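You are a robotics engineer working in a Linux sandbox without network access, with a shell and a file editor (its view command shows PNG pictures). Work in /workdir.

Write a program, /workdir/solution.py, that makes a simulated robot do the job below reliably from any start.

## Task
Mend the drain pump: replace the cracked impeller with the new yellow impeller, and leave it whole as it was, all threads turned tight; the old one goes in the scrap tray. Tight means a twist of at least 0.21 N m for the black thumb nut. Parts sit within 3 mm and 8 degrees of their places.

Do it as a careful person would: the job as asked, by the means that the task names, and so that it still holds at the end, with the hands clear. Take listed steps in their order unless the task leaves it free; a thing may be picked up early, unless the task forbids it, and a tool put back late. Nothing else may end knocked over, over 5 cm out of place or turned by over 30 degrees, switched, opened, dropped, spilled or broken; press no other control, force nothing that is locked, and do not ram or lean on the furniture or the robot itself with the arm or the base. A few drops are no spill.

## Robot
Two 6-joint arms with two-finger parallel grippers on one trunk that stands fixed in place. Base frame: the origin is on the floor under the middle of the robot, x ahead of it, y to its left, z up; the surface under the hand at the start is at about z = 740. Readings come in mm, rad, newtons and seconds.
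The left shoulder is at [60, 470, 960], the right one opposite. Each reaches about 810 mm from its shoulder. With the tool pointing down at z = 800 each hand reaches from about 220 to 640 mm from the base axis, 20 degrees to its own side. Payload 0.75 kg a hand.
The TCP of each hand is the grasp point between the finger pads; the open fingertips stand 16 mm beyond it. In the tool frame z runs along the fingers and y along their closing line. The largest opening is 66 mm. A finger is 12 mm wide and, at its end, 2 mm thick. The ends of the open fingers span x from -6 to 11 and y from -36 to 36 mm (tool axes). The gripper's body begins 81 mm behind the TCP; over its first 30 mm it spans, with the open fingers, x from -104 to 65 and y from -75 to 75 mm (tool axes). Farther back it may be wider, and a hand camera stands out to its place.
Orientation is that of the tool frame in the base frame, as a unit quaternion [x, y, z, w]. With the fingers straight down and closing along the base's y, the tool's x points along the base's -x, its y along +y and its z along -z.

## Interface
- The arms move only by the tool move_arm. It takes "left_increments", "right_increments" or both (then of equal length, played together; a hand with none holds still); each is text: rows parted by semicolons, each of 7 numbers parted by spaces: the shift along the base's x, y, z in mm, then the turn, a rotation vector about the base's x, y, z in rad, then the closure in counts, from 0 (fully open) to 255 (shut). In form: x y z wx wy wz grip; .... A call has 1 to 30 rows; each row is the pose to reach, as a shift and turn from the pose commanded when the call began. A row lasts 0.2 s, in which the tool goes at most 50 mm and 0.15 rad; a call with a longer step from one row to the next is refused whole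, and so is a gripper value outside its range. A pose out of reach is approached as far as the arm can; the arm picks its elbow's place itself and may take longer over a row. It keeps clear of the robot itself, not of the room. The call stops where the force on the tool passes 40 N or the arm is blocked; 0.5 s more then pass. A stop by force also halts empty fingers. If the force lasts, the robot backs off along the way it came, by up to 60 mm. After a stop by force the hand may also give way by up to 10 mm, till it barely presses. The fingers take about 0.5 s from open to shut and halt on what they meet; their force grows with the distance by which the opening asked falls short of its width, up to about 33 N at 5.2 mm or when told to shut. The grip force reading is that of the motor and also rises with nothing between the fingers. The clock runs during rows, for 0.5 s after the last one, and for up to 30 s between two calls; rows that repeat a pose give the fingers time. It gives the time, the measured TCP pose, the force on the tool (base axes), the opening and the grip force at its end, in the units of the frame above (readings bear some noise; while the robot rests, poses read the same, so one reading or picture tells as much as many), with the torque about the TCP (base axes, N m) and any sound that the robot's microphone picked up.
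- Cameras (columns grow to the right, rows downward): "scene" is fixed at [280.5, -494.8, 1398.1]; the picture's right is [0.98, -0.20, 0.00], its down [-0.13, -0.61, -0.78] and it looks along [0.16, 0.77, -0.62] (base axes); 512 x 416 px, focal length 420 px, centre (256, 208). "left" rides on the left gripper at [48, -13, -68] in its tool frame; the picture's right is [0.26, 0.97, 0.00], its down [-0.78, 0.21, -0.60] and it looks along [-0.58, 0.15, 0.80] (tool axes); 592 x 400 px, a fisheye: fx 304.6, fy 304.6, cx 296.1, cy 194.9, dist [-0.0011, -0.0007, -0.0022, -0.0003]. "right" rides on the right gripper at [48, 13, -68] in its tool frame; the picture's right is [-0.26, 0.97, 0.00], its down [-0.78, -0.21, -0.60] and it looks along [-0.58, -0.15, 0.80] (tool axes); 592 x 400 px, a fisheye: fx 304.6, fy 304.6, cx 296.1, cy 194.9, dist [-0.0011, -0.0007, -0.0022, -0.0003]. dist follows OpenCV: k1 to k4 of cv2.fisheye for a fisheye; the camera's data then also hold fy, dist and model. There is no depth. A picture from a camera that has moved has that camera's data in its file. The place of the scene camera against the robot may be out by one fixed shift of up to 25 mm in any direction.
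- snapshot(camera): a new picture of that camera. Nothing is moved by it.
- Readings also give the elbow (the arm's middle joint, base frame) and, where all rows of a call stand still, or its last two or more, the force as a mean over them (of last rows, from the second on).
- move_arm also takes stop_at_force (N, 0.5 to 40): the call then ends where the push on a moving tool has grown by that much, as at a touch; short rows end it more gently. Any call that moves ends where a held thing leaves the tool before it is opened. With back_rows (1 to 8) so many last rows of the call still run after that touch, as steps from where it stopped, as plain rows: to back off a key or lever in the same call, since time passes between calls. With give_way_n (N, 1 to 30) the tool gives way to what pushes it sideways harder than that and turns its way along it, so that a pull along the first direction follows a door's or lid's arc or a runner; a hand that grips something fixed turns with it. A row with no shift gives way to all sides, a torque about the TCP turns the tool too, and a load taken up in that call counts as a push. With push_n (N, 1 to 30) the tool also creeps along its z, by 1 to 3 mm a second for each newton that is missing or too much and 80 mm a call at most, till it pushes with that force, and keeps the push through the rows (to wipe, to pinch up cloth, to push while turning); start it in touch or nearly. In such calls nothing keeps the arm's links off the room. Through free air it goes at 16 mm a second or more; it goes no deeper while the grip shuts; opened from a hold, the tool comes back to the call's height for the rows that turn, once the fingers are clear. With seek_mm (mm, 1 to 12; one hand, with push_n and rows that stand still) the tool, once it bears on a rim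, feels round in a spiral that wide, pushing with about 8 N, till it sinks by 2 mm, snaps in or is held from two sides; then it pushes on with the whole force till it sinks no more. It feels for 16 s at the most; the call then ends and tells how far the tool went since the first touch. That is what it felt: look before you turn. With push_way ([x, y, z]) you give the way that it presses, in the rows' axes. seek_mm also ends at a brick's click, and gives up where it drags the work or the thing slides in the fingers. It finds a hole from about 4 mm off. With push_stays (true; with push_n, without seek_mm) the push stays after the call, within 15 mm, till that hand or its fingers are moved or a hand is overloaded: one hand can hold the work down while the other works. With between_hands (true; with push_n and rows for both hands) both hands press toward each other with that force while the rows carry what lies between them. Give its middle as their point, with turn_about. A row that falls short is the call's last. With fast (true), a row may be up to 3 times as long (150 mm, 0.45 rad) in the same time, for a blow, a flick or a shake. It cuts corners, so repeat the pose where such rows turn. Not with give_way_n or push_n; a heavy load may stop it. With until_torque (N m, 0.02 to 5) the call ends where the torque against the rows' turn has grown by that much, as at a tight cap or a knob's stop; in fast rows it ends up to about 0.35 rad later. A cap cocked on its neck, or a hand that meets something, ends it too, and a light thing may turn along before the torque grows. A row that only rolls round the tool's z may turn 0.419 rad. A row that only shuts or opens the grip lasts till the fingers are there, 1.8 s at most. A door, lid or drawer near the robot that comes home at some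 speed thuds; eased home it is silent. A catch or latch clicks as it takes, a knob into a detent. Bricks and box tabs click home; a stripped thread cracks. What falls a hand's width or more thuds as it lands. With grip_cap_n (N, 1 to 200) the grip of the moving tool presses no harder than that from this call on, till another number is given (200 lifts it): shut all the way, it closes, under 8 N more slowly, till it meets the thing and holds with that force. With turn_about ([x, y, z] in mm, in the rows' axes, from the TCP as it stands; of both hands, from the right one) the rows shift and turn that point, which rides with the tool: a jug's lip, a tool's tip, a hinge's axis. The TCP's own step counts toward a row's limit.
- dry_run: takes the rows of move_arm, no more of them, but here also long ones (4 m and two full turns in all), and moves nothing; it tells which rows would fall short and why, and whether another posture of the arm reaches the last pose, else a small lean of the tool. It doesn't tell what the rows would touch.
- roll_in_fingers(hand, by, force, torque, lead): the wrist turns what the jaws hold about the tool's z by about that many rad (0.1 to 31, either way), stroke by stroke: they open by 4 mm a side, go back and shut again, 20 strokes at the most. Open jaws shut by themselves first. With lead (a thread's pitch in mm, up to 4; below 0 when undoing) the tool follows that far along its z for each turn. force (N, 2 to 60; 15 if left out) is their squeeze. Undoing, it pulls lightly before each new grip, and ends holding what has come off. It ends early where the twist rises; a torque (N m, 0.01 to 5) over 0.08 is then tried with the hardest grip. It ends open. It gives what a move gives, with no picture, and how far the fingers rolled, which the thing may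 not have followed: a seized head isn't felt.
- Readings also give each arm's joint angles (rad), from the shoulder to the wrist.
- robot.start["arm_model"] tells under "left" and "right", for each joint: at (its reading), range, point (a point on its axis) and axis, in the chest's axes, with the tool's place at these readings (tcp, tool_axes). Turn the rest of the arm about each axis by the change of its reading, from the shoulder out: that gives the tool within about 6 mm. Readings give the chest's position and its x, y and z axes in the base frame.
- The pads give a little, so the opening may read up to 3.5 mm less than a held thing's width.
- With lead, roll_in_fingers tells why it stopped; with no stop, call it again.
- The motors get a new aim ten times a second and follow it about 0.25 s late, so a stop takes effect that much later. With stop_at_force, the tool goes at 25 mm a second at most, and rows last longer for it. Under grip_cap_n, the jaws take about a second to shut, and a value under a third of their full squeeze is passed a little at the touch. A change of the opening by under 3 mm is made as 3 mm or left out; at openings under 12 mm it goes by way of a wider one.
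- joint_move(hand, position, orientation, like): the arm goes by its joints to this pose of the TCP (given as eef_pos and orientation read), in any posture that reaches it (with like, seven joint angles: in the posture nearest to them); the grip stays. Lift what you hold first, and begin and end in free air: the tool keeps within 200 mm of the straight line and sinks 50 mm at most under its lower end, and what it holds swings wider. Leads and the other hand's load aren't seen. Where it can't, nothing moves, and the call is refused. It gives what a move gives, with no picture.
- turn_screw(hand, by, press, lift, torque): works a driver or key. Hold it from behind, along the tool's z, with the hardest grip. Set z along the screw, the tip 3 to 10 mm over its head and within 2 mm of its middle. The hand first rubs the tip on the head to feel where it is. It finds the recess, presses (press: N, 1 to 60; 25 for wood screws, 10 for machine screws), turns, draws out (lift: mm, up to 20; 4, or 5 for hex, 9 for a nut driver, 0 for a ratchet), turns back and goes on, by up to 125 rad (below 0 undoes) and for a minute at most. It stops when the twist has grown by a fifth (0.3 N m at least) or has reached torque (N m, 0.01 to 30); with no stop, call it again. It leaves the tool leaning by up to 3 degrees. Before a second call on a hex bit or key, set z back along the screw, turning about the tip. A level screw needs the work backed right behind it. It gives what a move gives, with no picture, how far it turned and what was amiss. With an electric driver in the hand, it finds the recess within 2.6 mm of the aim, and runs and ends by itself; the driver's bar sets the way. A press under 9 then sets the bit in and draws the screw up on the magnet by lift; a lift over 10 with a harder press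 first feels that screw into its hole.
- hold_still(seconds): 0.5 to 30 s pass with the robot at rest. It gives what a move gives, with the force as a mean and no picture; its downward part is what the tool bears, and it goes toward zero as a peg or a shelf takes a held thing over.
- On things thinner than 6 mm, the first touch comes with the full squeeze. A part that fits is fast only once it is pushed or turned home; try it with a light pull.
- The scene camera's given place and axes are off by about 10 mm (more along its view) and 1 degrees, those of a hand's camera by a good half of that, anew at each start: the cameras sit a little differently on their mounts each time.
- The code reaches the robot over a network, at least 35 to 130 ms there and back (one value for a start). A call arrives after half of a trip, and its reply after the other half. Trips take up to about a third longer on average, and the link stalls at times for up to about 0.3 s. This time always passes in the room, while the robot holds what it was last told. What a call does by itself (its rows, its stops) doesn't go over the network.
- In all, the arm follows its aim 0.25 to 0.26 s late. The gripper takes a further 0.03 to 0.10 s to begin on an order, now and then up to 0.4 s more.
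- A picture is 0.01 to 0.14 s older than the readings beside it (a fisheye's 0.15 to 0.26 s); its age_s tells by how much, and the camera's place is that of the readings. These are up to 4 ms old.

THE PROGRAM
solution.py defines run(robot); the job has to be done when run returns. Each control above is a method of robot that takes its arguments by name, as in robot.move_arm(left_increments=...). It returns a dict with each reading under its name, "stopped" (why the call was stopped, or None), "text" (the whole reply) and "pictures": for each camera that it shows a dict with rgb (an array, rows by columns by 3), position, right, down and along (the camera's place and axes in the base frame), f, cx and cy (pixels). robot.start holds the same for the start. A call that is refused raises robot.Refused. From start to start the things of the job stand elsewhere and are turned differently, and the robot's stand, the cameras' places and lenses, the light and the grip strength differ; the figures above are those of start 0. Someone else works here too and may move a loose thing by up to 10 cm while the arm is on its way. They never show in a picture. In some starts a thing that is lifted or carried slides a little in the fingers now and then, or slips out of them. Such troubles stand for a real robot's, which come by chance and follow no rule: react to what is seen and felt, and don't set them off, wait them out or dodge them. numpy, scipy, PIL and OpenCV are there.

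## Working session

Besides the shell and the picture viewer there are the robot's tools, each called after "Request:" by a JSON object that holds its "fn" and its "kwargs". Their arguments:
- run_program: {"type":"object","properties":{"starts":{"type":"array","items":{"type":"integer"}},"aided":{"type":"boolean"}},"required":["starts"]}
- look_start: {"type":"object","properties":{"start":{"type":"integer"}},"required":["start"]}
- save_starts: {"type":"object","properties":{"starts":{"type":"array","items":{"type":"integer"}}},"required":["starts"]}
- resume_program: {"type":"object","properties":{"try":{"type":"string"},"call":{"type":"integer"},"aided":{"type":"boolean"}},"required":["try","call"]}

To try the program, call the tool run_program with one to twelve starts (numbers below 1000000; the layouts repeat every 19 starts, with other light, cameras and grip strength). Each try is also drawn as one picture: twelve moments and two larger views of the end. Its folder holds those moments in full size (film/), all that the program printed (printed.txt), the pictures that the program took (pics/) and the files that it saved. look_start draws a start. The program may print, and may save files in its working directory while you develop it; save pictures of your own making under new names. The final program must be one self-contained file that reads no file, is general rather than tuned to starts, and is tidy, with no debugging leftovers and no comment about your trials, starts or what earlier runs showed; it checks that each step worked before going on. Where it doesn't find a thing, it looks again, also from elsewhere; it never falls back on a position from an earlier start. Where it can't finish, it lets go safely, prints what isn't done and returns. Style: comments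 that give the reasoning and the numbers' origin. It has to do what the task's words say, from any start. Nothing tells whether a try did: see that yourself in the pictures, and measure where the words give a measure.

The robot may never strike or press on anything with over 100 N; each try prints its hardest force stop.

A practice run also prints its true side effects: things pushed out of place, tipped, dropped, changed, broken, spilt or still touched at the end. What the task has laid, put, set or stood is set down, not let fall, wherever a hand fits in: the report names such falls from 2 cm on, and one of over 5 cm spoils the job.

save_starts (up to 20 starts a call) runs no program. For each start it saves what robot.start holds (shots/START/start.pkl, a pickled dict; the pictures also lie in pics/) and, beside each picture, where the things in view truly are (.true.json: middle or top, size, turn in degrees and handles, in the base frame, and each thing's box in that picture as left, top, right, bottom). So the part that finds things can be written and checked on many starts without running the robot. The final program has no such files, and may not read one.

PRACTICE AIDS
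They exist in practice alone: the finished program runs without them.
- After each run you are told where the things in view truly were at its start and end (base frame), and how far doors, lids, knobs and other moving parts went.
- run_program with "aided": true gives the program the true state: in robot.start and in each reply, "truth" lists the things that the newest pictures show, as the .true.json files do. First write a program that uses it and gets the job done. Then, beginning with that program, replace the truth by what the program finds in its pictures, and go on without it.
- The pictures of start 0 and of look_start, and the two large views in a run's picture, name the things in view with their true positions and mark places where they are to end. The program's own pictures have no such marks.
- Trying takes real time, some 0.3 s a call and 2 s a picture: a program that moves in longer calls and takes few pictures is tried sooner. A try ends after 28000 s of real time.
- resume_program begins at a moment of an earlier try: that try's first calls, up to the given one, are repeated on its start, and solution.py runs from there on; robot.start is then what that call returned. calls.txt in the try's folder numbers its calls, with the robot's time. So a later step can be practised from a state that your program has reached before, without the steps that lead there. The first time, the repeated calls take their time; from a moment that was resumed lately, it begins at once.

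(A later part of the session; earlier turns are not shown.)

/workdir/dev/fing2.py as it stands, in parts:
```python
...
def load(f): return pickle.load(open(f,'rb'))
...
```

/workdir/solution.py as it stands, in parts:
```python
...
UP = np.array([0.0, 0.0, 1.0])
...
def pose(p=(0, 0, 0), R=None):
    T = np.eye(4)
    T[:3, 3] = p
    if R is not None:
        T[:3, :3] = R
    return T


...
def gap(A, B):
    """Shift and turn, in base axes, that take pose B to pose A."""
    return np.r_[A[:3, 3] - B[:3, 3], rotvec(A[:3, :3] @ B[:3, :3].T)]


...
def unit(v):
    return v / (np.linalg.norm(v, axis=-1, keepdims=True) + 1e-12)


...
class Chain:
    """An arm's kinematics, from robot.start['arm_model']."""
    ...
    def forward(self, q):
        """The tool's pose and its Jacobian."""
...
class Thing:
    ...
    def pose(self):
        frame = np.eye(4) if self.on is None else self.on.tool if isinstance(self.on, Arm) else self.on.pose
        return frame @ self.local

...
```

```bash
cd /workdir/runs/008_start4; python3 -c "
import pickle,numpy as np
np.set_printoptions(precision=1,suppress=True,linewidth=200,formatter={'float':lambda v:'%6.1f'%v})
q0,D=pickle.load(open('D.pkl','rb'))
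for tag,qc,q,qr,T,F,Tq in D:
    if tag!='away': print('%5s'%tag,(qc-q0)*1000,(q-q0)*1000,(qr-q0)*1000,T[:3,3])
"
```

```text
wrist [   0.0    0.0    0.0    0.0    0.0    0.0] [  -2.8  -14.4   35.9   -2.9  -13.9    0.0] [  -2.5  -13.8   36.2   -2.9  -13.3    0.0] [ 479.1  201.0  934.8]
wrist [   0.0    0.0    0.0    2.0    2.0    2.0] [  -2.8  -14.4   35.9   -2.9  -13.9    2.0] [  -2.5  -13.8   36.2   -2.9  -13.3    2.0] [ 479.1  201.0  934.8]
wrist [   0.0    0.0    0.0    4.0    4.0    4.0] [  -3.0   -8.3   25.5    0.6   -5.3    3.1] [  -2.5   -8.8   27.2    1.1   -6.3    2.0] [ 479.5  200.0  934.9]
wrist [   0.0    0.0    0.0    6.0    6.0    6.0] [  -3.0   -8.3   25.5    0.6   -5.3    3.1] [  -2.5   -8.8   27.2    1.1   -6.3    2.0] [ 479.5  200.0  934.9]
wrist [   0.0    0.0    0.0    8.0    8.0    8.0] [  -2.3   -9.1   26.5    3.3   -4.8    7.7] [  -2.5   -8.8   27.2    4.1   -6.3    9.0] [ 478.7  199.5  935.0]
wrist [   0.0    0.0    0.0   10.0   10.0   10.0] [  -2.3   -9.1   26.5    3.3   -4.8    7.7] [  -2.5   -8.8   27.2    4.1   -6.3    9.0] [ 478.7  199.5  935.0]
wrist [   0.0    0.0    0.0   12.0   12.0   12.0] [  -2.3   -9.1   26.5    3.5   -4.8    9.3] [  -2.5   -8.8   27.2    4.1   -6.3    9.0] [ 478.7  199.5  935.0]
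wrist [   0.0    0.0    0.0   14.0   14.0   14.0] [  -2.4   -9.1   26.6   12.5    1.8    9.6] [  -2.5   -8.8   27.2   13.1    2.7    9.0] [ 476.6  198.8  934.9]
wrist [   0.0    0.0    0.0   16.0   16.0   16.0] [  -2.4   -9.1   26.6   12.5    1.8    9.6] [  -2.5   -8.8   27.2   13.1    2.7    9.0] [ 476.6  198.8  934.9]
wrist [   0.0    0.0    0.0   18.0   18.0   18.0] [  -3.1   -8.9   25.8   13.8    8.4   16.8] [  -2.5   -8.8   25.2   13.1    7.7   17.0] [ 475.7  199.5  935.1]
wrist [   0.0    0.0    0.0   20.0   20.0   20.0] [  -2.7   -9.1   26.1   12.9    6.6   17.3] [  -2.5   -8.8   25.2   13.1    5.7   17.0] [ 475.9  199.3  935.1]
wrist [   0.0    0.0    0.0   22.0   22.0   22.0] [  -3.5   -8.6   25.0   18.9    5.1   17.5] [  -2.5   -8.8   25.2   18.1    3.7   17.0] [ 476.0  198.3  935.2]
wrist [   0.0    0.0    0.0   24.0   24.0   24.0] [  -3.5   -8.6   25.0   18.9    5.1   17.5] [  -2.5   -8.8   25.2   18.1    3.7   17.0] [ 476.0  198.3  935.2]
wrist [   0.0    0.0    0.0   23.0   23.0   23.0] [  -3.5   -8.6   25.0   18.9    5.1   17.5] [  -2.5   -8.8   25.2   18.1    3.7   17.0] [ 476.0  198.3  935.2]
wrist [   0.0    0.0    0.0   22.0   22.0   22.0] [  -3.5   -8.6   25.0   18.9    5.1   17.5] [  -2.5   -8.8   25.2   18.1    3.7   17.0] [ 476.0  198.3  935.2]
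wrist [   0.0    0.0    0.0   21.0   21.0   21.0] [  -3.5   -8.6   25.0   18.9    5.1   17.5] [  -2.5   -8.8   25.2   18.1    3.7   17.0] [ 476.0  198.3  935.2]
wrist [   0.0    0.0    0.0   20.0   20.0   20.0] [  -3.5   -8.6   25.0   18.9    5.1   17.5] [  -2.5   -8.8   25.2   18.1    3.7   17.0] [ 476.0  198.3  935.2]
wrist [   0.0    0.0    0.0   19.0   19.0   19.0] [  -3.5   -8.6   25.0   18.9    5.1   17.5] [  -2.5   -8.8   25.2   18.1    3.7   17.0] [ 476.0  198.3  935.2]
wrist [   0.0    0.0    0.0   18.0   18.0   18.0] [  -3.5   -8.6   25.0   18.9    5.1   17.5] [  -2.5   -8.8   25.2   18.1    3.7   17.0] [ 476.0  198.3  935.2]
wrist [   0.0    0.0    0.0   17.0   17.0   17.0] [  -3.5   -8.6   25.0   18.9    5.1   17.5] [  -2.5   -8.8   25.2   18.1    3.7   17.0] [ 476.0  198.3  935.2]
wrist [   0.0    0.0    0.0   16.0   16.0   16.0] [  -3.1   -9.4   27.1   14.5   -1.8   16.7] [  -2.5   -8.8   25.2   14.1   -1.3   17.0] [ 477.0  198.5  934.9]
wrist [   0.0    0.0    0.0   15.0   15.0   15.0] [  -3.1   -9.4   27.1   14.5   -1.8   16.7] [  -2.5   -8.8   25.2   14.1   -1.3   17.0] [ 477.0  198.5  934.9]
wrist [   0.0    0.0    0.0   14.0   14.0   14.0] [  -3.1   -9.4   27.1   14.5   -1.8   16.7] [  -2.5   -8.8   25.2   14.1   -1.3   17.0] [ 477.0  198.5  934.9]
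wrist [   0.0    0.0    0.0   13.0   13.0   13.0] [  -3.1   -9.4   27.1   14.5   -1.8   16.7] [  -2.5   -8.8   25.2   14.1   -1.3   17.0] [ 477.0  198.5  934.9]
wrist [   0.0    0.0    0.0   12.0   12.0   12.0] [  -3.0   -9.4   27.1   14.3   -1.8   15.1] [  -2.5   -8.8   25.2   14.1   -1.3   17.0] [ 477.0  198.5  934.9]
wrist [   0.0    0.0    0.0   11.0   11.0   11.0] [  -2.7   -8.5   24.8   10.4   -3.9   15.9] [  -2.5   -8.8   25.2    9.1   -6.3   17.0] [ 478.3  198.4  935.2]
wrist [   0.0    0.0    0.0   10.0   10.0   10.0] [  -2.7   -8.5   24.8   10.4   -3.9   15.9] [  -2.5   -8.8   25.2    9.1   -6.3   17.0] [ 478.3  198.4  935.2]
wrist [   0.0    0.0    0.0    9.0    9.0    9.0] [  -2.8   -8.5   24.8   10.4   -3.9   15.7] [  -2.5   -8.8   25.2    9.1   -6.3   16.0] [ 478.3  198.4  935.2]
wrist [   0.0    0.0    0.0    8.0    8.0    8.0] [  -2.8   -8.5   24.8   10.4   -3.9   15.7] [  -2.5   -8.8   25.2    9.1   -6.3   16.0] [ 478.3  198.4  935.2]
wrist [   0.0    0.0    0.0    7.0    7.0    7.0] [  -3.0   -9.3   26.5    6.2  -10.3   16.2] [  -2.5   -8.8   25.2    6.1   -9.3   16.0] [ 479.4  198.8  935.0]
wrist [   0.0    0.0    0.0    6.0    6.0    6.0] [  -3.0   -9.3   26.5    6.2  -10.3   16.2] [  -2.5   -8.8   25.2    6.1   -9.3   16.0] [ 479.4  198.8  935.0]
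wrist [   0.0    0.0    0.0    5.0    5.0    5.0] [  -3.0   -9.3   26.5    6.2  -10.3   14.2] [  -2.5   -8.8   25.2    6.1   -9.3   14.0] [ 479.4  198.8  935.0]
wrist [   0.0    0.0    0.0    4.0    4.0    4.0] [  -2.7   -8.6   25.8    5.3   -5.4    4.4] [  -2.5   -8.8   25.2    6.1   -6.3    3.0] [ 478.8  199.2  934.9]
wrist [   0.0    0.0    0.0    3.0    3.0    3.0] [  -2.5   -8.0   24.9    0.8   -4.9    3.5] [  -2.5   -8.8   25.2    2.1   -6.3    3.0] [ 479.4  199.8  934.9]
wrist [   0.0    0.0    0.0    2.0    2.0    2.0] [  -2.5   -8.0   24.9    0.8   -4.9    3.5] [  -2.5   -8.8   25.2    2.1   -6.3    3.0] [ 479.4  199.8  934.9]
wrist [   0.0    0.0    0.0    1.0    1.0    1.0] [  -3.1   -8.1   25.0    2.1   -6.2    2.8] [  -2.5   -8.8   25.2    2.1   -8.3    3.0] [ 479.6  199.7  934.9]
wrist [   0.0    0.0    0.0    0.0    0.0    0.0] [  -2.9   -8.4   25.8   -1.9   -8.2    3.6] [  -2.5   -8.8   25.2   -2.9   -8.3    3.0] [ 480.1  200.2  934.8]
wrist [   0.0    0.0    0.0   -1.0   -1.0   -1.0] [  -2.9   -8.5   25.7   -1.9   -8.0    3.6] [  -2.5   -8.8   25.2   -2.9   -8.3    3.0] [ 480.1  200.2  934.9]
wrist [   0.0    0.0    0.0   -2.0   -2.0   -2.0] [  -2.9   -8.5   25.7   -1.9   -8.0    3.6] [  -2.5   -8.8   25.2   -2.9   -8.3    3.0] [ 480.1  200.2  934.9]
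wrist [   0.0    0.0    0.0   -3.0   -3.0   -3.0] [  -2.9   -8.5   25.7   -1.9   -8.0    3.6] [  -2.5   -8.8   25.2   -2.9   -8.3    3.0] [ 480.1  200.2  934.9]
wrist [   0.0    0.0    0.0   -4.0   -4.0   -4.0] [  -2.5   -6.3   25.0   -6.2   -8.7    2.9] [  -2.5   -5.8   24.2   -5.9   -8.3    3.0] [ 480.6  200.6  934.0]
wrist [   0.0    0.0    0.0   -5.0   -5.0   -5.0] [  -2.5   -6.3   25.0   -6.2   -8.7    2.9] [  -2.5   -5.8   24.2   -5.9   -8.3    3.0] [ 480.6  200.6  934.0]
wrist [   0.0    0.0    0.0   -6.0   -6.0   -6.0] [  -2.3   -6.2   24.2   -7.5  -21.8   -0.5] [  -2.5   -5.8   24.2   -5.9  -22.3    0.0] [ 483.1  199.2  934.2]
wrist [   0.0    0.0    0.0   -7.0   -7.0   -7.0] [  -2.5   -6.1   24.0  -10.5  -22.3   -4.2] [  -2.5   -5.8   24.2   -9.9  -22.3   -4.0] [ 483.6  199.7  934.2]
wrist [   0.0    0.0    0.0   -8.0   -8.0   -8.0] [  -2.5   -6.1   24.0  -10.5  -22.3   -4.2] [  -2.5   -5.8   24.2   -9.9  -22.3   -4.0] [ 483.6  199.7  934.2]
wrist [   0.0    0.0    0.0   -9.0   -9.0   -9.0] [  -2.5   -6.1   24.0  -10.5  -22.3   -4.2] [  -2.5   -5.8   24.2   -9.9  -22.3   -4.0] [ 483.6  199.7  934.2]
wrist [   0.0    0.0    0.0  -10.0  -10.0  -10.0] [  -2.5   -6.1   24.0  -10.5  -22.3   -6.1] [  -2.5   -5.8   24.2   -9.9  -22.3   -5.0] [ 483.6  199.7  934.2]
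wrist [   0.0    0.0    0.0  -11.0  -11.0  -11.0] [  -2.5   -5.7   23.6  -12.8  -26.1   -7.7] [  -2.5   -5.8   24.2  -12.9  -27.3   -7.0] [ 484.6  199.6  934.2]
wrist [   0.0    0.0    0.0  -12.0  -12.0  -12.0] [  -2.5   -5.7   23.6  -12.8  -26.1   -7.7] [  -2.5   -5.8   24.2  -12.9  -27.3   -7.0] [ 484.6  199.6  934.2]
wrist [   0.0    0.0    0.0  -11.0  -11.0  -11.0] [  -2.5   -5.7   23.6  -12.8  -26.1   -7.7] [  -2.5   -5.8   24.2  -12.9  -27.3   -7.0] [ 484.6  199.6  934.2]
wrist [   0.0    0.0    0.0  -10.0  -10.0  -10.0] [  -2.5   -5.7   23.6  -12.8  -26.1   -7.7] [  -2.5   -5.8   24.2  -12.9  -27.3   -7.0] [ 484.6  199.6  934.2]
wrist [   0.0    0.0    0.0   -9.0   -9.0   -9.0] [  -2.6   -5.6   23.3  -12.8  -26.0   -7.8] [  -2.5   -5.8   24.2  -12.9  -27.3   -7.0] [ 484.7  199.6  934.2]
wrist [   0.0    0.0    0.0   -8.0   -8.0   -8.0] [  -2.6   -5.6   23.3  -12.8  -26.0   -7.8] [  -2.5   -5.8   24.2  -12.9  -27.3   -7.0] [ 484.7  199.6  934.2]
wrist [   0.0    0.0    0.0   -7.0   -7.0   -7.0] [  -2.6   -5.6   23.3  -12.8  -26.0   -7.8] [  -2.5   -5.8   24.2  -12.9  -27.3   -7.0] [ 484.7  199.6  934.2]
wrist [   0.0    0.0    0.0   -6.0   -6.0   -6.0] [  -3.3   -5.7   23.5  -10.9  -15.1   -7.1] [  -2.5   -5.8   24.2  -11.9  -15.3   -7.0] [ 482.8  200.8  934.2]
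wrist [   0.0    0.0    0.0   -5.0   -5.0   -5.0] [  -3.3   -5.7   23.5  -10.9  -15.1   -7.1] [  -2.5   -5.8   24.2  -11.9  -15.3   -7.0] [ 482.8  200.8  934.2]
wrist [   0.0    0.0    0.0   -4.0   -4.0   -4.0] [  -3.3   -5.7   23.5  -10.9  -15.1   -7.1] [  -2.5   -5.8   24.2  -11.9  -15.3   -7.0] [ 482.8  200.8  934.2]
wrist [   0.0    0.0    0.0   -3.0   -3.0   -3.0] [  -3.3   -5.7   23.5  -10.9  -15.1   -7.1] [  -2.5   -5.8   24.2  -11.9  -15.3   -7.0] [ 482.8  200.8  934.2]
wrist [   0.0    0.0    0.0   -2.0   -2.0   -2.0] [  -3.3   -5.7   23.5  -10.9  -15.1   -7.1] [  -2.5   -5.8   24.2  -11.9  -15.3   -7.0] [ 482.8  200.8  934.2]
wrist [   0.0    0.0    0.0   -1.0   -1.0   -1.0] [  -2.8   -5.7   23.1   -6.7  -12.7   -7.3] [  -2.5   -5.8   24.2   -5.9  -13.3   -7.0] [ 481.9  200.1  934.3]
wrist [   0.0    0.0    0.0    0.0    0.0    0.0] [  -2.8   -5.7   23.1   -6.7  -12.7   -7.3] [  -2.5   -5.8   24.2   -5.9  -13.3   -7.0] [ 481.9  200.1  934.3]
wrist [   0.0    0.0    0.0    1.0    1.0    1.0] [  -2.3   -5.0   22.2   -3.7  -12.3   -3.5] [  -2.5   -5.8   24.2   -2.9  -13.3   -4.0] [ 481.6  199.3  934.2]
wrist [   0.0    0.0    0.0    2.0    2.0    2.0] [  -2.3   -5.0   22.2   -3.7  -12.3   -3.5] [  -2.5   -5.8   24.2   -2.9  -13.3   -4.0] [ 481.6  199.3  934.2]
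wrist [   0.0    0.0    0.0    3.0    3.0    3.0] [  -2.3   -5.0   22.2   -3.7  -12.3   -1.5] [  -2.5   -5.8   24.2   -2.9  -13.3   -2.0] [ 481.6  199.3  934.2]
wrist [   0.0    0.0    0.0    4.0    4.0    4.0] [  -2.3   -5.0   22.2   -3.7  -12.3   -1.5] [  -2.5   -5.8   24.2   -2.9  -13.3   -2.0] [ 481.6  199.3  934.2]
wrist [   0.0    0.0    0.0    5.0    5.0    5.0] [  -2.5   -5.7   24.9   -3.2  -16.1    0.3] [  -2.5   -5.8   25.2   -2.9  -15.3    0.0] [ 481.6  199.3  933.7]
wrist [   0.0    0.0    0.0    6.0    6.0    6.0] [  -2.5   -5.7   24.9   -3.2  -16.1    0.3] [  -2.5   -5.8   25.2   -2.9  -15.3    0.0] [ 481.6  199.3  933.7]
wrist [   0.0    0.0    0.0    7.0    7.0    7.0] [  -2.6   -6.3   25.9    1.9   -1.0    5.6] [  -2.5   -5.8   25.2    1.1   -1.3    7.0] [ 478.3  200.3  933.7]
wrist [   0.0    0.0    0.0    8.0    8.0    8.0] [  -2.6   -6.3   25.9    1.9   -1.0    5.6] [  -2.5   -5.8   25.2    1.1   -1.3    7.0] [ 478.3  200.3  933.7]
wrist [   0.0    0.0    0.0    9.0    9.0    9.0] [  -2.8   -6.1   25.7    2.4   -3.5    5.3] [  -2.5   -5.8   25.2    1.1   -3.3    7.0] [ 478.8  200.0  933.7]
wrist [   0.0    0.0    0.0   10.0   10.0   10.0] [  -2.8   -6.1   25.7    2.4   -3.5    5.3] [  -2.5   -5.8   25.2    1.1   -3.3    7.0] [ 478.8  200.0  933.7]
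wrist [   0.0    0.0    0.0   11.0   11.0   11.0] [  -2.4   -5.4   24.3    5.1   -0.2    7.0] [  -2.5   -5.8   25.2    6.1   -1.3    7.0] [ 478.2  199.5  933.8]
wrist [   0.0    0.0    0.0    0.0    0.0    0.0] [  -2.5   -5.9   25.4   -3.7   -6.4    8.2] [  -2.5   -5.8   25.2   -2.9   -6.3    7.0] [ 479.9  200.5  933.7]
 none [   0.0    0.0    0.0    0.0    0.0    0.0] [   2.5   14.9   32.6   -4.4  -12.9   -4.3] [   2.5   15.2   32.2   -4.9  -13.3   -4.0] [ 477.6  199.2  921.2]
 none [   0.0    0.0    0.0    0.0    0.0    0.0] [  -4.7   -8.8   12.1   -0.0   -9.8    3.7] [  -5.5   -8.8   13.2   -0.9   -9.3    5.0] [ 483.6  198.6  939.1]
 none [   0.0    0.0    0.0    0.0    0.0    0.0] [   0.2   10.5   31.5    0.5  -15.3    4.6] [  -0.5   10.2   32.2    1.1  -15.3    5.0] [ 478.5  198.8  923.7]
 none [   0.0    0.0    0.0    0.0    0.0    0.0] [   3.1   15.0   15.7   -2.1  -11.1   -8.3] [   2.5   15.2   15.2   -0.9   -9.3   -9.0] [ 480.5  196.4  926.0]
 none [   0.0    0.0    0.0    0.0    0.0    0.0] [  -1.1   19.2   23.6   -5.0   -5.7    6.3] [  -0.5   19.2   24.2   -5.9   -6.3    7.0] [ 479.3  200.4  921.7]
   d1 [   0.0    0.0    0.0    0.0    0.0    0.0] [  -0.0   -4.6   25.7   -4.1  -15.4   -0.8] [  -0.5   -5.8   25.2   -4.9  -15.3    0.0] [ 480.7  198.6  932.9]
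   d1 [   0.0    0.0    0.0    0.0    0.0    0.0] [  -1.0   -6.1   29.0   -3.7  -17.0    1.7] [  -0.5   -5.8   29.2   -2.9  -16.3    0.0] [ 480.5  199.2  932.7]
   d1 [   0.0    0.0    0.0    0.0    0.0    0.0] [  -1.8   -5.4   25.4   -1.8  -15.4    4.4] [  -2.5   -5.8   25.2   -0.9  -15.3    2.0] [ 481.0  198.9  933.4]
   d1 [   0.0    0.0    0.0    0.0    0.0    0.0] [  -1.2    7.6   24.2   -5.6  -10.2    2.1] [  -2.5    8.2   24.2   -4.9   -9.3    2.0] [ 480.3  199.9  927.3]
   d1 [   0.0    0.0    0.0    0.0    0.0    0.0] [  -0.5    9.5   20.3   -1.7   -6.2    2.1] [  -0.5   10.2   20.2   -0.9   -6.3    2.0] [ 479.8  198.9  927.5]
   d2 [   0.0    0.0    0.0    0.0    0.0    0.0] [  -0.3    2.1   23.0   -1.1  -11.8    0.2] [  -0.5    1.2   24.2   -0.9  -11.3    0.0] [ 480.3  198.3  930.4]
   d2 [   0.0    0.0    0.0    0.0    0.0    0.0] [   1.3    2.5   24.1   -4.6  -10.9   -1.6] [   1.5    3.2   24.2   -4.9  -11.3   -2.0] [ 479.8  198.5  929.9]
   d2 [   0.0    0.0    0.0    0.0    0.0    0.0] [   1.2    1.9   17.2   -4.1   -6.2    4.0] [   1.5    1.2   17.2   -4.9   -6.3    3.0] [ 480.5  198.0  932.2]
   d2 [   0.0    0.0    0.0    0.0    0.0    0.0] [  -0.0    1.7   21.7   -4.7   -8.1   -2.8] [  -0.5    1.2   22.2   -4.9   -9.3   -2.0] [ 480.3  199.0  931.0]
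   d2 [   0.0    0.0    0.0    0.0    0.0    0.0] [  -0.6   -0.5   20.7   -4.6  -11.1    0.4] [  -0.5    0.2   20.2   -4.9   -9.3    0.0] [ 481.1  198.8  932.3]
   d3 [   0.0    0.0    0.0    0.0    0.0    0.0] [  -2.1    6.8   24.4   -6.2  -14.5    7.4] [  -2.5    7.2   24.2   -5.9  -15.3    7.0] [ 481.3  199.9  927.6]
   d3 [   0.0    0.0    0.0    0.0    0.0    0.0] [  -1.3   -8.4   26.8   -4.1  -12.9    1.8] [  -0.5   -8.8   27.2   -4.9  -13.3    2.0] [ 480.5  199.5  934.5]
   d3 [   0.0    0.0    0.0    0.0    0.0    0.0] [  -1.0   -5.2   24.4   -6.2  -13.9    2.1] [  -2.5   -5.8   24.2   -4.9  -13.3    0.0] [ 481.2  199.3  933.6]
   d3 [   0.0    0.0    0.0    0.0    0.0    0.0] [  -0.5   -9.9   30.1   -4.2  -15.0   -5.3] [  -0.5  -10.8   30.2   -4.9  -16.3   -4.0] [ 480.0  199.4  934.3]
   d3 [   0.0    0.0    0.0    0.0    0.0    0.0] [   1.5    4.3   26.6   -6.8  -11.0    1.2] [   1.5    5.2   27.2   -5.9   -9.3    2.0] [ 479.4  199.2  928.2]
  arm [   0.0    0.0    0.0    0.0    0.0    0.0] [   1.5    4.3   26.6   -6.8  -11.0    1.2] [   1.5    5.2   27.2   -5.9   -9.3    2.0] [ 479.4  199.2  928.2]
  arm [   2.0    2.0    2.0    0.0    0.0    0.0] [   1.4    5.7   24.7   -6.4   -7.3    1.1] [   1.5    5.2   27.2   -5.9   -9.3    2.0] [ 479.3  199.2  928.2]
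  arm [   4.0    4.0    4.0    0.0    0.0    0.0] [   1.2    5.0   26.2   -5.4  -13.0    0.7] [   1.5    5.2   27.2   -5.9  -13.3    2.0] [ 479.8  198.8  928.0]
  arm [   6.0    6.0    6.0    0.0    0.0    0.0] [   1.3    4.8   26.8   -3.0   -9.7    0.1] [   1.5    5.2   27.2   -2.9   -9.3    0.0] [ 478.8  198.8  927.9]
  arm [   8.0    8.0    8.0    0.0    0.0    0.0] [   2.5    4.8   27.2   -2.5  -12.5   -0.6] [   2.5    5.2   27.2   -2.9  -11.3    0.0] [ 478.8  198.0  927.8]
  arm [  10.0   10.0   10.0    0.0    0.0    0.0] [   5.3    4.0   30.9   -3.2  -17.0    2.0] [   4.5    5.2   30.2   -2.9  -16.3    0.0] [ 478.0  196.9  927.1]
  arm [  12.0   12.0   12.0    0.0    0.0    0.0] [   6.9    5.0   36.9   -1.5  -21.1   -0.4] [   6.5    5.2   37.2   -2.9  -20.3    0.0] [ 476.8  196.4  924.8]
  arm [  14.0   14.0   14.0    0.0    0.0    0.0] [   7.7    4.9   36.7   -2.6  -12.7    0.5] [   6.5    5.2   37.2   -0.9  -13.3    0.0] [ 475.4  197.1  925.0]
  arm [  16.0   16.0   16.0    0.0    0.0    0.0] [  10.1    5.2   38.0   -2.1  -17.3    0.7] [   9.5    5.2   39.2   -0.9  -18.3    0.0] [ 475.2  195.7  924.5]
  arm [  18.0   18.0   18.0    0.0    0.0    0.0] [  14.8    7.0   38.2   -3.7  -13.1   -0.1] [  15.5    7.2   37.2   -4.9  -13.3    0.0] [ 473.2  194.6  923.5]
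  arm [  20.0   20.0   20.0    0.0    0.0    0.0] [  15.3    7.1   39.4   -4.6  -16.0    0.5] [  15.5    7.2   39.2   -4.9  -15.3    0.0] [ 473.4  194.4  923.1]
  arm [  22.0   22.0   22.0    0.0    0.0    0.0] [  18.1   10.6   44.3   -3.8   -8.8   -0.7] [  18.5   10.2   44.2   -4.9   -9.3    0.0] [ 470.2  194.7  920.0]
  arm [  24.0   24.0   24.0    0.0    0.0    0.0] [  18.3   13.2   43.6   -5.2   -9.6    1.7] [  18.5   12.2   44.2   -4.9   -9.3    2.0] [ 470.5  194.7  918.9]
  arm [  26.0   26.0   26.0    0.0    0.0    0.0] [  19.9   12.4   44.4   -3.8  -10.6    1.2] [  20.5   12.2   44.2   -4.9  -11.3    2.0] [ 469.9  193.8  919.1]
  arm [  28.0   28.0   28.0    0.0    0.0    0.0] [  22.2   13.9   50.7   -4.2  -15.9    1.5] [  22.5   12.2   51.2   -4.9  -16.3    2.0] [ 468.8  193.3  916.5]
  arm [  30.0   30.0   30.0    0.0    0.0    0.0] [  23.7   12.9   60.2   -4.2  -23.9    1.1] [  23.5   12.2   60.2   -4.9  -23.3    2.0] [ 467.6  193.2  914.2]
  arm [  32.0   32.0   32.0    0.0    0.0    0.0] [  29.6   17.3   59.6   -6.9  -18.8    3.3] [  29.5   17.2   60.2   -5.9  -20.3    2.0] [ 465.4  191.8  912.3]
  arm [  34.0   34.0   34.0    0.0    0.0    0.0] [  28.8   18.9   60.0   -5.9  -19.0    2.4] [  29.5   19.2   60.2   -4.9  -20.3    2.0] [ 465.4  192.1  911.4]
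  arm [  36.0   36.0   36.0    0.0    0.0    0.0] [  32.2   27.9   62.1   -6.4   -9.7    3.7] [  30.5   27.2   62.2   -4.9   -9.3    2.0] [ 462.1  192.4  906.5]
  arm [  38.0   38.0   38.0    0.0    0.0    0.0] [  32.8   27.9   62.1   -6.4   -9.5    4.2] [  32.5   27.2   62.2   -4.9   -8.3    2.0] [ 461.9  192.2  906.5]
  arm [  40.0   40.0   40.0    0.0    0.0    0.0] [  37.0   28.0   61.9   -4.3  -16.4    0.6] [  37.5   27.2   62.2   -4.9  -16.3    2.0] [ 461.7  189.4  906.4]
  arm [  38.0   38.0   38.0    0.0    0.0    0.0] [  37.1   28.6   60.8   -5.0  -10.8    2.5] [  37.5   27.2   62.2   -4.9  -11.3    2.0] [ 461.1  189.9  906.5]
  arm [  36.0   36.0   36.0    0.0    0.0    0.0] [  37.1   28.3   61.3   -5.1  -10.9    2.5] [  37.5   27.2   62.2   -4.9  -11.3    2.0] [ 461.0  190.0  906.5]
  arm [  34.0   34.0   34.0    0.0    0.0    0.0] [  37.1   28.6   60.8   -5.0  -10.8    2.5] [  37.5   27.2   62.2   -4.9  -11.3    2.0] [ 461.1  189.9  906.5]
  arm [  32.0   32.0   32.0    0.0    0.0    0.0] [  37.1   28.6   60.8   -5.0  -10.8    2.5] [  37.5   27.2   62.2   -4.9  -11.3    2.0] [ 461.1  189.9  906.5]
  arm [  30.0   30.0   30.0    0.0    0.0    0.0] [  36.9   28.2   58.1   -4.1   -5.8    2.2] [  37.5   27.2   58.2   -4.9   -6.3    2.0] [ 460.8  190.0  907.5]
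  arm [  28.0   28.0   28.0    0.0    0.0    0.0] [  32.2   27.8   59.5   -2.7  -14.7    1.3] [  32.5   27.2   58.2   -2.9  -15.3    2.0] [ 463.1  190.9  907.2]
  arm [  26.0   26.0   26.0    0.0    0.0    0.0] [  31.4   28.5   56.6   -2.9  -10.0    2.4] [  30.5   27.2   57.2   -2.9   -9.3    2.0] [ 463.2  191.3  907.7]
  arm [  24.0   24.0   24.0    0.0    0.0    0.0] [  28.9   28.0   52.9   -1.0   -9.6    1.5] [  29.5   27.2   53.2   -0.9   -9.3    2.0] [ 464.5  191.5  909.0]
  arm [  22.0   22.0   22.0    0.0    0.0    0.0] [  25.9   27.9   51.8   -1.4  -12.9    2.6] [  25.5   27.2   51.2   -0.9  -13.3    2.0] [ 466.1  192.2  909.3]
  arm [  20.0   20.0   20.0    0.0    0.0    0.0] [  25.7   27.9   51.8   -2.6  -14.6    0.9] [  25.5   27.2   51.2   -0.9  -15.3    2.0] [ 466.6  192.3  909.3]
  arm [  18.0   18.0   18.0    0.0    0.0    0.0] [  22.3   27.8   49.2   -2.5  -12.4    1.1] [  22.5   27.2   50.2   -0.9  -13.3    0.0] [ 467.8  193.5  910.1]
  arm [  16.0   16.0   16.0    0.0    0.0    0.0] [  21.3   28.4   41.0   -2.1   -7.7    0.1] [  20.5   27.2   43.2   -0.9   -8.3    0.0] [ 469.1  193.1  912.2]
  arm [  14.0   14.0   14.0    0.0    0.0    0.0] [  18.5   28.4   41.5   -2.1   -8.1    1.1] [  18.5   27.2   43.2   -0.9   -8.3    0.0] [ 469.8  194.3  912.0]
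  arm [  12.0   12.0   12.0    0.0    0.0    0.0] [  17.8   27.9   36.5   -2.5   -6.4    0.6] [  16.5   27.2   36.2   -0.9   -6.3    0.0] [ 470.8  194.1  913.7]
  arm [  10.0   10.0   10.0    0.0    0.0    0.0] [  17.1   24.5   35.1   -3.7  -13.5    0.2] [  16.5   24.2   36.2   -4.9  -13.3    0.0] [ 472.8  193.5  915.7]
  arm [   8.0    8.0    8.0    0.0    0.0    0.0] [  15.3   22.7   35.5   -3.7  -12.4    0.3] [  15.5   22.2   36.2   -4.9  -13.3    0.0] [ 473.1  194.4  916.5]
  arm [   6.0    6.0    6.0    0.0    0.0    0.0] [  12.1   20.9   34.9   -4.6  -11.4    1.2] [  11.5   20.2   36.2   -4.9  -11.3    0.0] [ 474.1  195.8  917.6]
  arm [   4.0    4.0    4.0    0.0    0.0    0.0] [  10.7   20.6   34.6   -3.6   -9.3    1.5] [   9.5   20.2   36.2   -4.9   -9.3    0.0] [ 474.1  196.4  917.8]
  arm [   2.0    2.0    2.0    0.0    0.0    0.0] [   6.4   13.5   31.6   -3.1  -16.1   -0.5] [   6.5   14.2   32.2   -2.9  -16.3    0.0] [ 477.2  196.8  922.2]
  arm [   0.0    0.0    0.0    0.0    0.0    0.0] [   5.2   13.2   30.7   -2.5  -10.0    0.0] [   4.5   14.2   30.2   -2.9   -9.3    0.0] [ 476.6  197.8  922.6]
  arm [  -2.0   -2.0   -2.0    0.0    0.0    0.0] [   4.5    7.7   28.7   -4.1  -16.4    1.4] [   4.5    7.2   29.2   -4.9  -16.3    0.0] [ 478.7  197.2  925.9]
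  arm [  -4.0   -4.0   -4.0    0.0    0.0    0.0] [   3.2    6.8   29.5   -4.6  -13.3    0.3] [   2.5    7.2   29.2   -4.9  -13.3    0.0] [ 478.4  198.3  926.1]
  arm [  -6.0   -6.0   -6.0    0.0    0.0    0.0] [   1.1    6.9   26.1   -5.7  -11.4    0.4] [   1.5    7.2   25.2   -4.9  -11.3    0.0] [ 479.5  199.1  927.1]
  arm [  -8.0   -8.0   -8.0    0.0    0.0    0.0] [  -2.5    7.4   15.6   -3.7   -5.6    0.4] [  -2.5    7.2   17.2   -4.9   -4.3    0.0] [ 481.6  199.4  929.9]
  arm [ -10.0  -10.0  -10.0    0.0    0.0    0.0] [  -4.6    7.2   14.3   -4.6   -6.1    0.5] [  -4.5    7.2   15.2   -4.9   -6.3    0.0] [ 482.6  200.2  930.4]
  arm [ -12.0  -12.0  -12.0    0.0    0.0    0.0] [  -5.1    2.9   14.4   -4.2  -11.7   -0.0] [  -5.5    3.2   15.2   -5.9  -11.3    0.0] [ 483.7  199.7  932.5]
  arm [ -14.0  -14.0  -14.0    0.0    0.0    0.0] [  -8.9    2.8   11.7   -5.6   -8.4    0.3] [  -9.5    1.2   13.2   -5.9   -9.3    0.0] [ 485.0  201.5  933.4]
  arm [ -16.0  -16.0  -16.0    0.0    0.0    0.0] [ -10.5    2.5    5.1   -6.5   -3.2    0.7] [ -11.5    1.2    6.2   -5.9   -4.3    0.0] [ 486.0  202.0  935.5]
  arm [ -18.0  -18.0  -18.0    0.0    0.0    0.0] [ -10.9   -4.4    6.4   -6.3  -11.2    0.4] [ -11.5   -3.8    6.2   -5.9  -11.3    0.0] [ 487.2  201.4  938.6]
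```

```bash
cd /workdir/runs/008_start4; cat > /tmp/a.py <<'E'
import pickle,numpy as np,sys
exec(open('/workdir/solution.py').read().split('# development only')[0])
np.set_printoptions(precision=1,suppress=True,linewidth=200,formatter={'float':lambda v:'%6.1f'%v})
st=pickle.load(open('/workdir/shots/4/start.pkl','rb'))
ch=Chain(st['arm_model']['left'],pose([0,0,960]))
q0,D=pickle.load(open('D.pkl','rb'))
print(q0, ch.axes)
for i,(tag,qc,q,qr,T,F,Tq) in enumerate(D):
    if tag in('away','none') and i<90 or tag=='arm' and i%2==0:
        C,J=ch.forward(qc); g=gap(C,T); r=unit((T[:3,3]-ch.shoulder)*[1,1,0]); B=np.array([r,np.cross(UP,r),UP])
        print('%5s'%tag,(qc-q0)[:3]*1000,'lag',(qc-q)*1000,B@g[:3],B@g[3:]*1000,'F',B@F,'tau',J.T@np.r_[F/1000,Tq]*10)
E
python3 /tmp/a.py
```

```text
[   0.6    0.5    1.2   -0.0    1.4    0.6] [[   0.0    0.0   -1.0]
 [   0.4    0.9    0.0]
 [   0.4    0.9    0.0]
 [  -0.9    0.4   -0.1]
 [   0.4    0.9   -0.0]
 [   0.0   -0.0    1.0]]
 away [  30.0   30.0   30.0] lag [   4.3   11.1  -15.3   -1.3   10.0   -2.2] [   1.7   -2.0   -1.1] [   1.4    6.3   -6.5] F [   2.0   -0.7    2.7] tau [   2.1  -13.6  -12.3    1.6   -3.0    1.3]
 none [   0.0    0.0    0.0] lag [  -2.5  -14.9  -32.6    4.4   12.9    4.3] [   6.2    0.3   17.0] [  -4.3  -34.6    7.7] F [  -0.7    0.6   -4.0] tau [  -2.5   19.7   13.1   -1.7    0.9   -0.5]
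 away [ -30.0  -30.0  -30.0] lag [  -6.6  -14.7  -32.8    8.5   13.5   -1.4] [   5.2    1.6   17.3] [  -8.2  -33.8    5.8] F [  -0.4    0.6   -4.3] tau [  -2.3   20.9   13.2   -2.3    0.3   -0.7]
 none [   0.0    0.0    0.0] lag [   4.7    8.8  -12.1    0.0    9.8   -3.7] [   0.9   -2.5   -0.9] [   0.2    6.4   -8.2] F [   1.4    1.1    3.0] tau [  -6.8  -15.1  -12.0   -1.8   -2.5    1.0]
 away [  30.0   30.0   30.0] lag [   2.4    8.5  -10.6    2.0    9.0    5.1] [   0.6   -1.7   -1.1] [  -1.4    6.4    3.0] F [   0.3    2.0    2.0] tau [  -8.7  -10.5   -7.0   -5.0   -0.9   -0.8]
 none [   0.0    0.0    0.0] lag [  -0.2  -10.5  -31.5   -0.5   15.3   -4.6] [   5.3    0.1   14.5] [   0.3  -26.9   -4.3] F [   4.7    0.8   -2.5] tau [  -4.9   12.3   -3.5   -0.9   -8.6    0.9]
 away [  30.0   30.0  -30.0] lag [   0.1    7.5  -27.3    8.9   10.1   -8.8] [   4.7   -1.8    4.3] [  -9.0  -10.0   -7.5] F [ -10.2    0.6   -2.5] tau [  -3.1   14.8   31.8   -1.9   19.5    0.5]
 none [   0.0    0.0    0.0] lag [  -3.1  -15.0  -15.7    2.1   11.1    8.3] [   2.3    1.1   12.2] [  -2.4  -19.1   11.7] F [   7.5    0.5   -1.4] tau [  -1.7    5.1  -14.8   -0.3  -15.3   -0.7]
 away [ -30.0   30.0   30.0] lag [  -2.6   10.0   -9.6    0.8    7.7    9.7] [   0.5    1.0   -2.1] [  -0.1    7.2   12.5] F [   0.3    0.5    1.6] tau [  -2.3   -8.7   -5.9   -0.6   -1.0   -0.2]
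 none [   0.0    0.0    0.0] lag [   1.1  -19.2  -23.6    5.0    5.7   -6.3] [   5.5   -1.7   16.5] [  -4.9  -37.3   -6.3] F [  -0.6    0.1   -3.6] tau [  -1.6   17.8   11.7   -1.0    0.7    1.0]
 away [  30.0  -30.0  -30.0] lag [   2.2  -16.2  -29.0    7.2    6.5    1.9] [   5.7   -2.6   17.4] [  -7.2  -39.0    0.4] F [   0.6   -0.0   -2.8] tau [   1.0   15.0    7.9   -0.8   -0.3   -0.8]
 away [ -30.0  -30.0  -30.0] lag [  -5.8  -15.4  -33.7    5.8   12.1   -8.5] [   5.6    1.7   18.2] [  -5.4  -36.9   -1.5] F [   0.6   -0.7   -3.3] tau [   2.6   17.8    9.8    1.7    0.1    0.9]
 away [ -30.0  -30.0  -30.0] lag [  -4.2  -15.7  -29.0    6.8   11.6    5.2] [   4.7    0.7   16.7] [  -6.7  -32.7    9.8] F [   0.2    0.2   -4.3] tau [  -0.2   21.3   12.2   -1.2   -0.5   -1.0]
 away [ -30.0   30.0   30.0] lag [  -1.4   12.5  -17.5    0.0   13.2   11.6] [   1.5    0.6   -1.2] [   0.6    7.7   13.5] F [   1.6    0.0    2.6] tau [   0.4  -13.2  -11.2   -0.0   -2.5   -0.5]
  arm [   2.0    2.0    2.0] lag [   0.6   -3.7  -22.7    6.4    7.3   -1.1] [   4.3   -1.7    8.4] [  -6.4  -20.0   -0.3] F [  -3.5    0.5   -1.1] tau [  -2.2    5.8   11.5   -1.0    6.5   -0.1]
  arm [   6.0    6.0    6.0] lag [   4.7    1.2  -20.8    3.0    9.7   -0.1] [   3.4   -3.1    5.5] [  -3.0   -9.8   -4.3] F [  -0.6    0.7    0.3] tau [  -4.3   -1.6    0.4   -1.8    1.0    0.8]
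  arm [  10.0   10.0   10.0] lag [   4.7    6.0  -20.9    3.2   17.0   -2.0] [   1.9   -3.0    3.2] [  -3.4    2.6   -6.2] F [   4.8    1.3    1.3] tau [  -6.9   -7.0  -14.9   -2.1   -8.5    0.2]
  arm [  14.0   14.0   14.0] lag [   6.3    9.1  -22.7    2.6   12.7   -0.5] [   3.0   -3.7    2.1] [  -2.9   -1.1   -6.3] F [  -3.9    0.4    0.3] tau [  -2.8   -0.5    8.8   -0.8    7.5    0.7]
  arm [  18.0   18.0   18.0] lag [   3.2   11.0  -20.2    3.7   13.1    0.1] [   2.3   -2.4    0.4] [  -3.4    4.1   -2.3] F [  -2.4    0.5    0.6] tau [  -2.1   -2.8    3.7   -0.5    4.1   -0.2]
  arm [  22.0   22.0   22.0] lag [   3.9   11.4  -22.3    3.8    8.8    0.7] [   3.7   -2.8    0.8] [  -3.4   -2.3   -2.3] F [  -5.4    1.3   -0.3] tau [  -5.8    3.2   14.4   -2.8   10.2   -0.7]
  arm [  26.0   26.0   26.0] lag [   6.1   13.6  -18.4    3.8   10.6   -1.2] [   2.2   -3.9   -1.4] [  -3.4    5.7   -6.3] F [  -0.3    0.1    2.3] tau [  -0.7  -11.4   -5.9   -0.6    0.7    0.4]
  arm [  30.0   30.0   30.0] lag [   6.3   17.1  -30.2    4.2   23.9   -1.1] [   2.5   -4.0    0.3] [  -3.8   10.9   -6.2] F [   2.5    0.5    1.6] tau [  -1.7   -8.5  -10.5   -1.7   -4.2   -0.7]
  arm [  34.0   34.0   34.0] lag [   5.2   15.1  -26.0    5.9   19.0   -2.4] [   2.5   -3.8    0.0] [  -5.9    7.8   -6.2] F [  -1.6    0.2    2.1] tau [  -1.8   -9.8   -1.8   -0.7    3.3    0.7]
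  arm [  38.0   38.0   38.0] lag [   5.2   10.1  -24.1    6.4    9.5   -4.2] [   4.1   -3.9    1.8] [  -7.0   -4.2   -8.1] F [  -4.9    0.6    0.4] tau [  -2.5    1.0   12.6   -1.1   10.3   -0.3]
  arm [  38.0   38.0   38.0] lag [   0.9    9.4  -22.8    5.0   10.8   -2.5] [   3.5   -1.5    1.8] [  -5.1   -3.1   -2.2] F [  -4.8    1.3    0.0] tau [  -5.7    2.3   12.8   -2.2    9.4   -0.6]
  arm [  34.0   34.0   34.0] lag [  -3.1    5.4  -26.8    5.0   10.8   -2.5] [   4.8    0.4    4.9] [  -5.1  -11.1    1.8] F [  -3.7    0.4   -0.5] tau [  -2.5    3.4   10.5   -0.9    6.5    0.3]
  arm [  30.0   30.0   30.0] lag [  -6.9    1.8  -28.1    4.1    5.8   -2.2] [   6.3    2.5    7.0] [  -4.0  -20.8    5.7] F [  -6.9    0.3   -2.1] tau [  -1.1   12.9   23.6   -0.9   12.9   -0.5]
  arm [  26.0   26.0   26.0] lag [  -5.4   -2.5  -30.6    2.9   10.0   -2.4] [   6.3    2.0   10.0] [  -3.1  -23.2    3.7] F [  -5.8   -0.5   -2.7] tau [   2.0   15.1   22.1    0.2   10.5    0.2]
  arm [  22.0   22.0   22.0] lag [  -3.9   -5.9  -29.8    1.4   12.9   -2.6] [   5.7    1.6   11.5] [  -1.6  -22.9    1.7] F [   3.6   -0.7   -1.7] tau [   3.0    7.5   -4.1    1.7   -6.9    0.4]
  arm [  18.0   18.0   18.0] lag [  -4.3   -9.8  -31.2    2.5   12.4   -1.1] [   6.2    1.5   13.8] [  -2.8  -29.2    3.7] F [   1.4   -0.0   -3.0] tau [   0.4   15.1    5.8    0.2   -2.2   -0.2]
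  arm [  14.0   14.0   14.0] lag [  -4.5  -14.4  -27.5    2.1    8.1   -1.1] [   6.1    1.7   15.1] [  -2.4  -34.4    3.7] F [   1.1   -0.9   -2.7] tau [   5.0   14.1    6.0    2.0   -1.4   -0.3]
  arm [  10.0   10.0   10.0] lag [  -7.1  -14.5  -25.1    3.7   13.5   -0.2] [   4.3    2.7   14.6] [  -3.4  -26.3    7.7] F [   6.2   -0.3   -0.8] tau [   2.0    3.2  -12.4    1.2  -11.4   -0.4]
  arm [   6.0    6.0    6.0] lag [  -6.1  -14.9  -28.9    4.6   11.4   -1.2] [   5.7    2.1   15.8] [  -4.7  -32.6    5.7] F [   1.4    0.2   -3.6] tau [  -1.1   17.3    6.6   -0.7   -3.3    0.0]
  arm [   2.0    2.0    2.0] lag [  -4.4  -11.5  -29.6    3.1   16.1    0.5] [   4.7    1.5   14.4] [  -3.0  -25.1    5.7] F [   6.3   -0.4   -1.0] tau [   2.2    4.5  -11.9    0.2  -11.7   -0.2]
  arm [  -2.0   -2.0   -2.0] lag [  -6.5   -9.7  -30.7    4.1   16.4   -1.4] [   4.7    2.4   13.9] [  -4.0  -24.2    5.7] F [   3.2   -0.0   -2.1] tau [   0.5   10.2   -1.5    0.6   -6.2   -0.3]
  arm [  -6.0   -6.0   -6.0] lag [  -7.1  -12.9  -32.1    5.7   11.4   -0.4] [   6.2    2.3   16.0] [  -5.7  -33.3    7.7] F [  -0.9   -0.8   -3.5] tau [   4.3   17.1   12.0    1.5    1.2   -0.2]
  arm [ -10.0  -10.0  -10.0] lag [  -5.4  -17.2  -24.3    4.6    6.1   -0.5] [   5.2    1.7   15.9] [  -4.6  -35.7    5.7] F [  -1.0   -0.4   -4.2] tau [   2.5   20.8   14.6    0.5    1.6   -0.4]
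  arm [ -14.0  -14.0  -14.0] lag [  -5.1  -16.8  -25.7    5.6    8.4   -0.3] [   4.9    1.4   16.1] [  -5.6  -34.8    5.7] F [   0.7    0.2   -2.9] tau [  -1.0   14.4    6.9   -0.7   -1.5   -0.0]
  arm [ -18.0  -18.0  -18.0] lag [  -7.1  -13.6  -24.4    6.3   11.2   -0.4] [   3.9    2.3   14.2] [  -6.4  -26.7    7.7] F [   7.1   -0.2   -1.0] tau [   2.3    5.4  -13.0    0.7  -13.3   -0.9]
```

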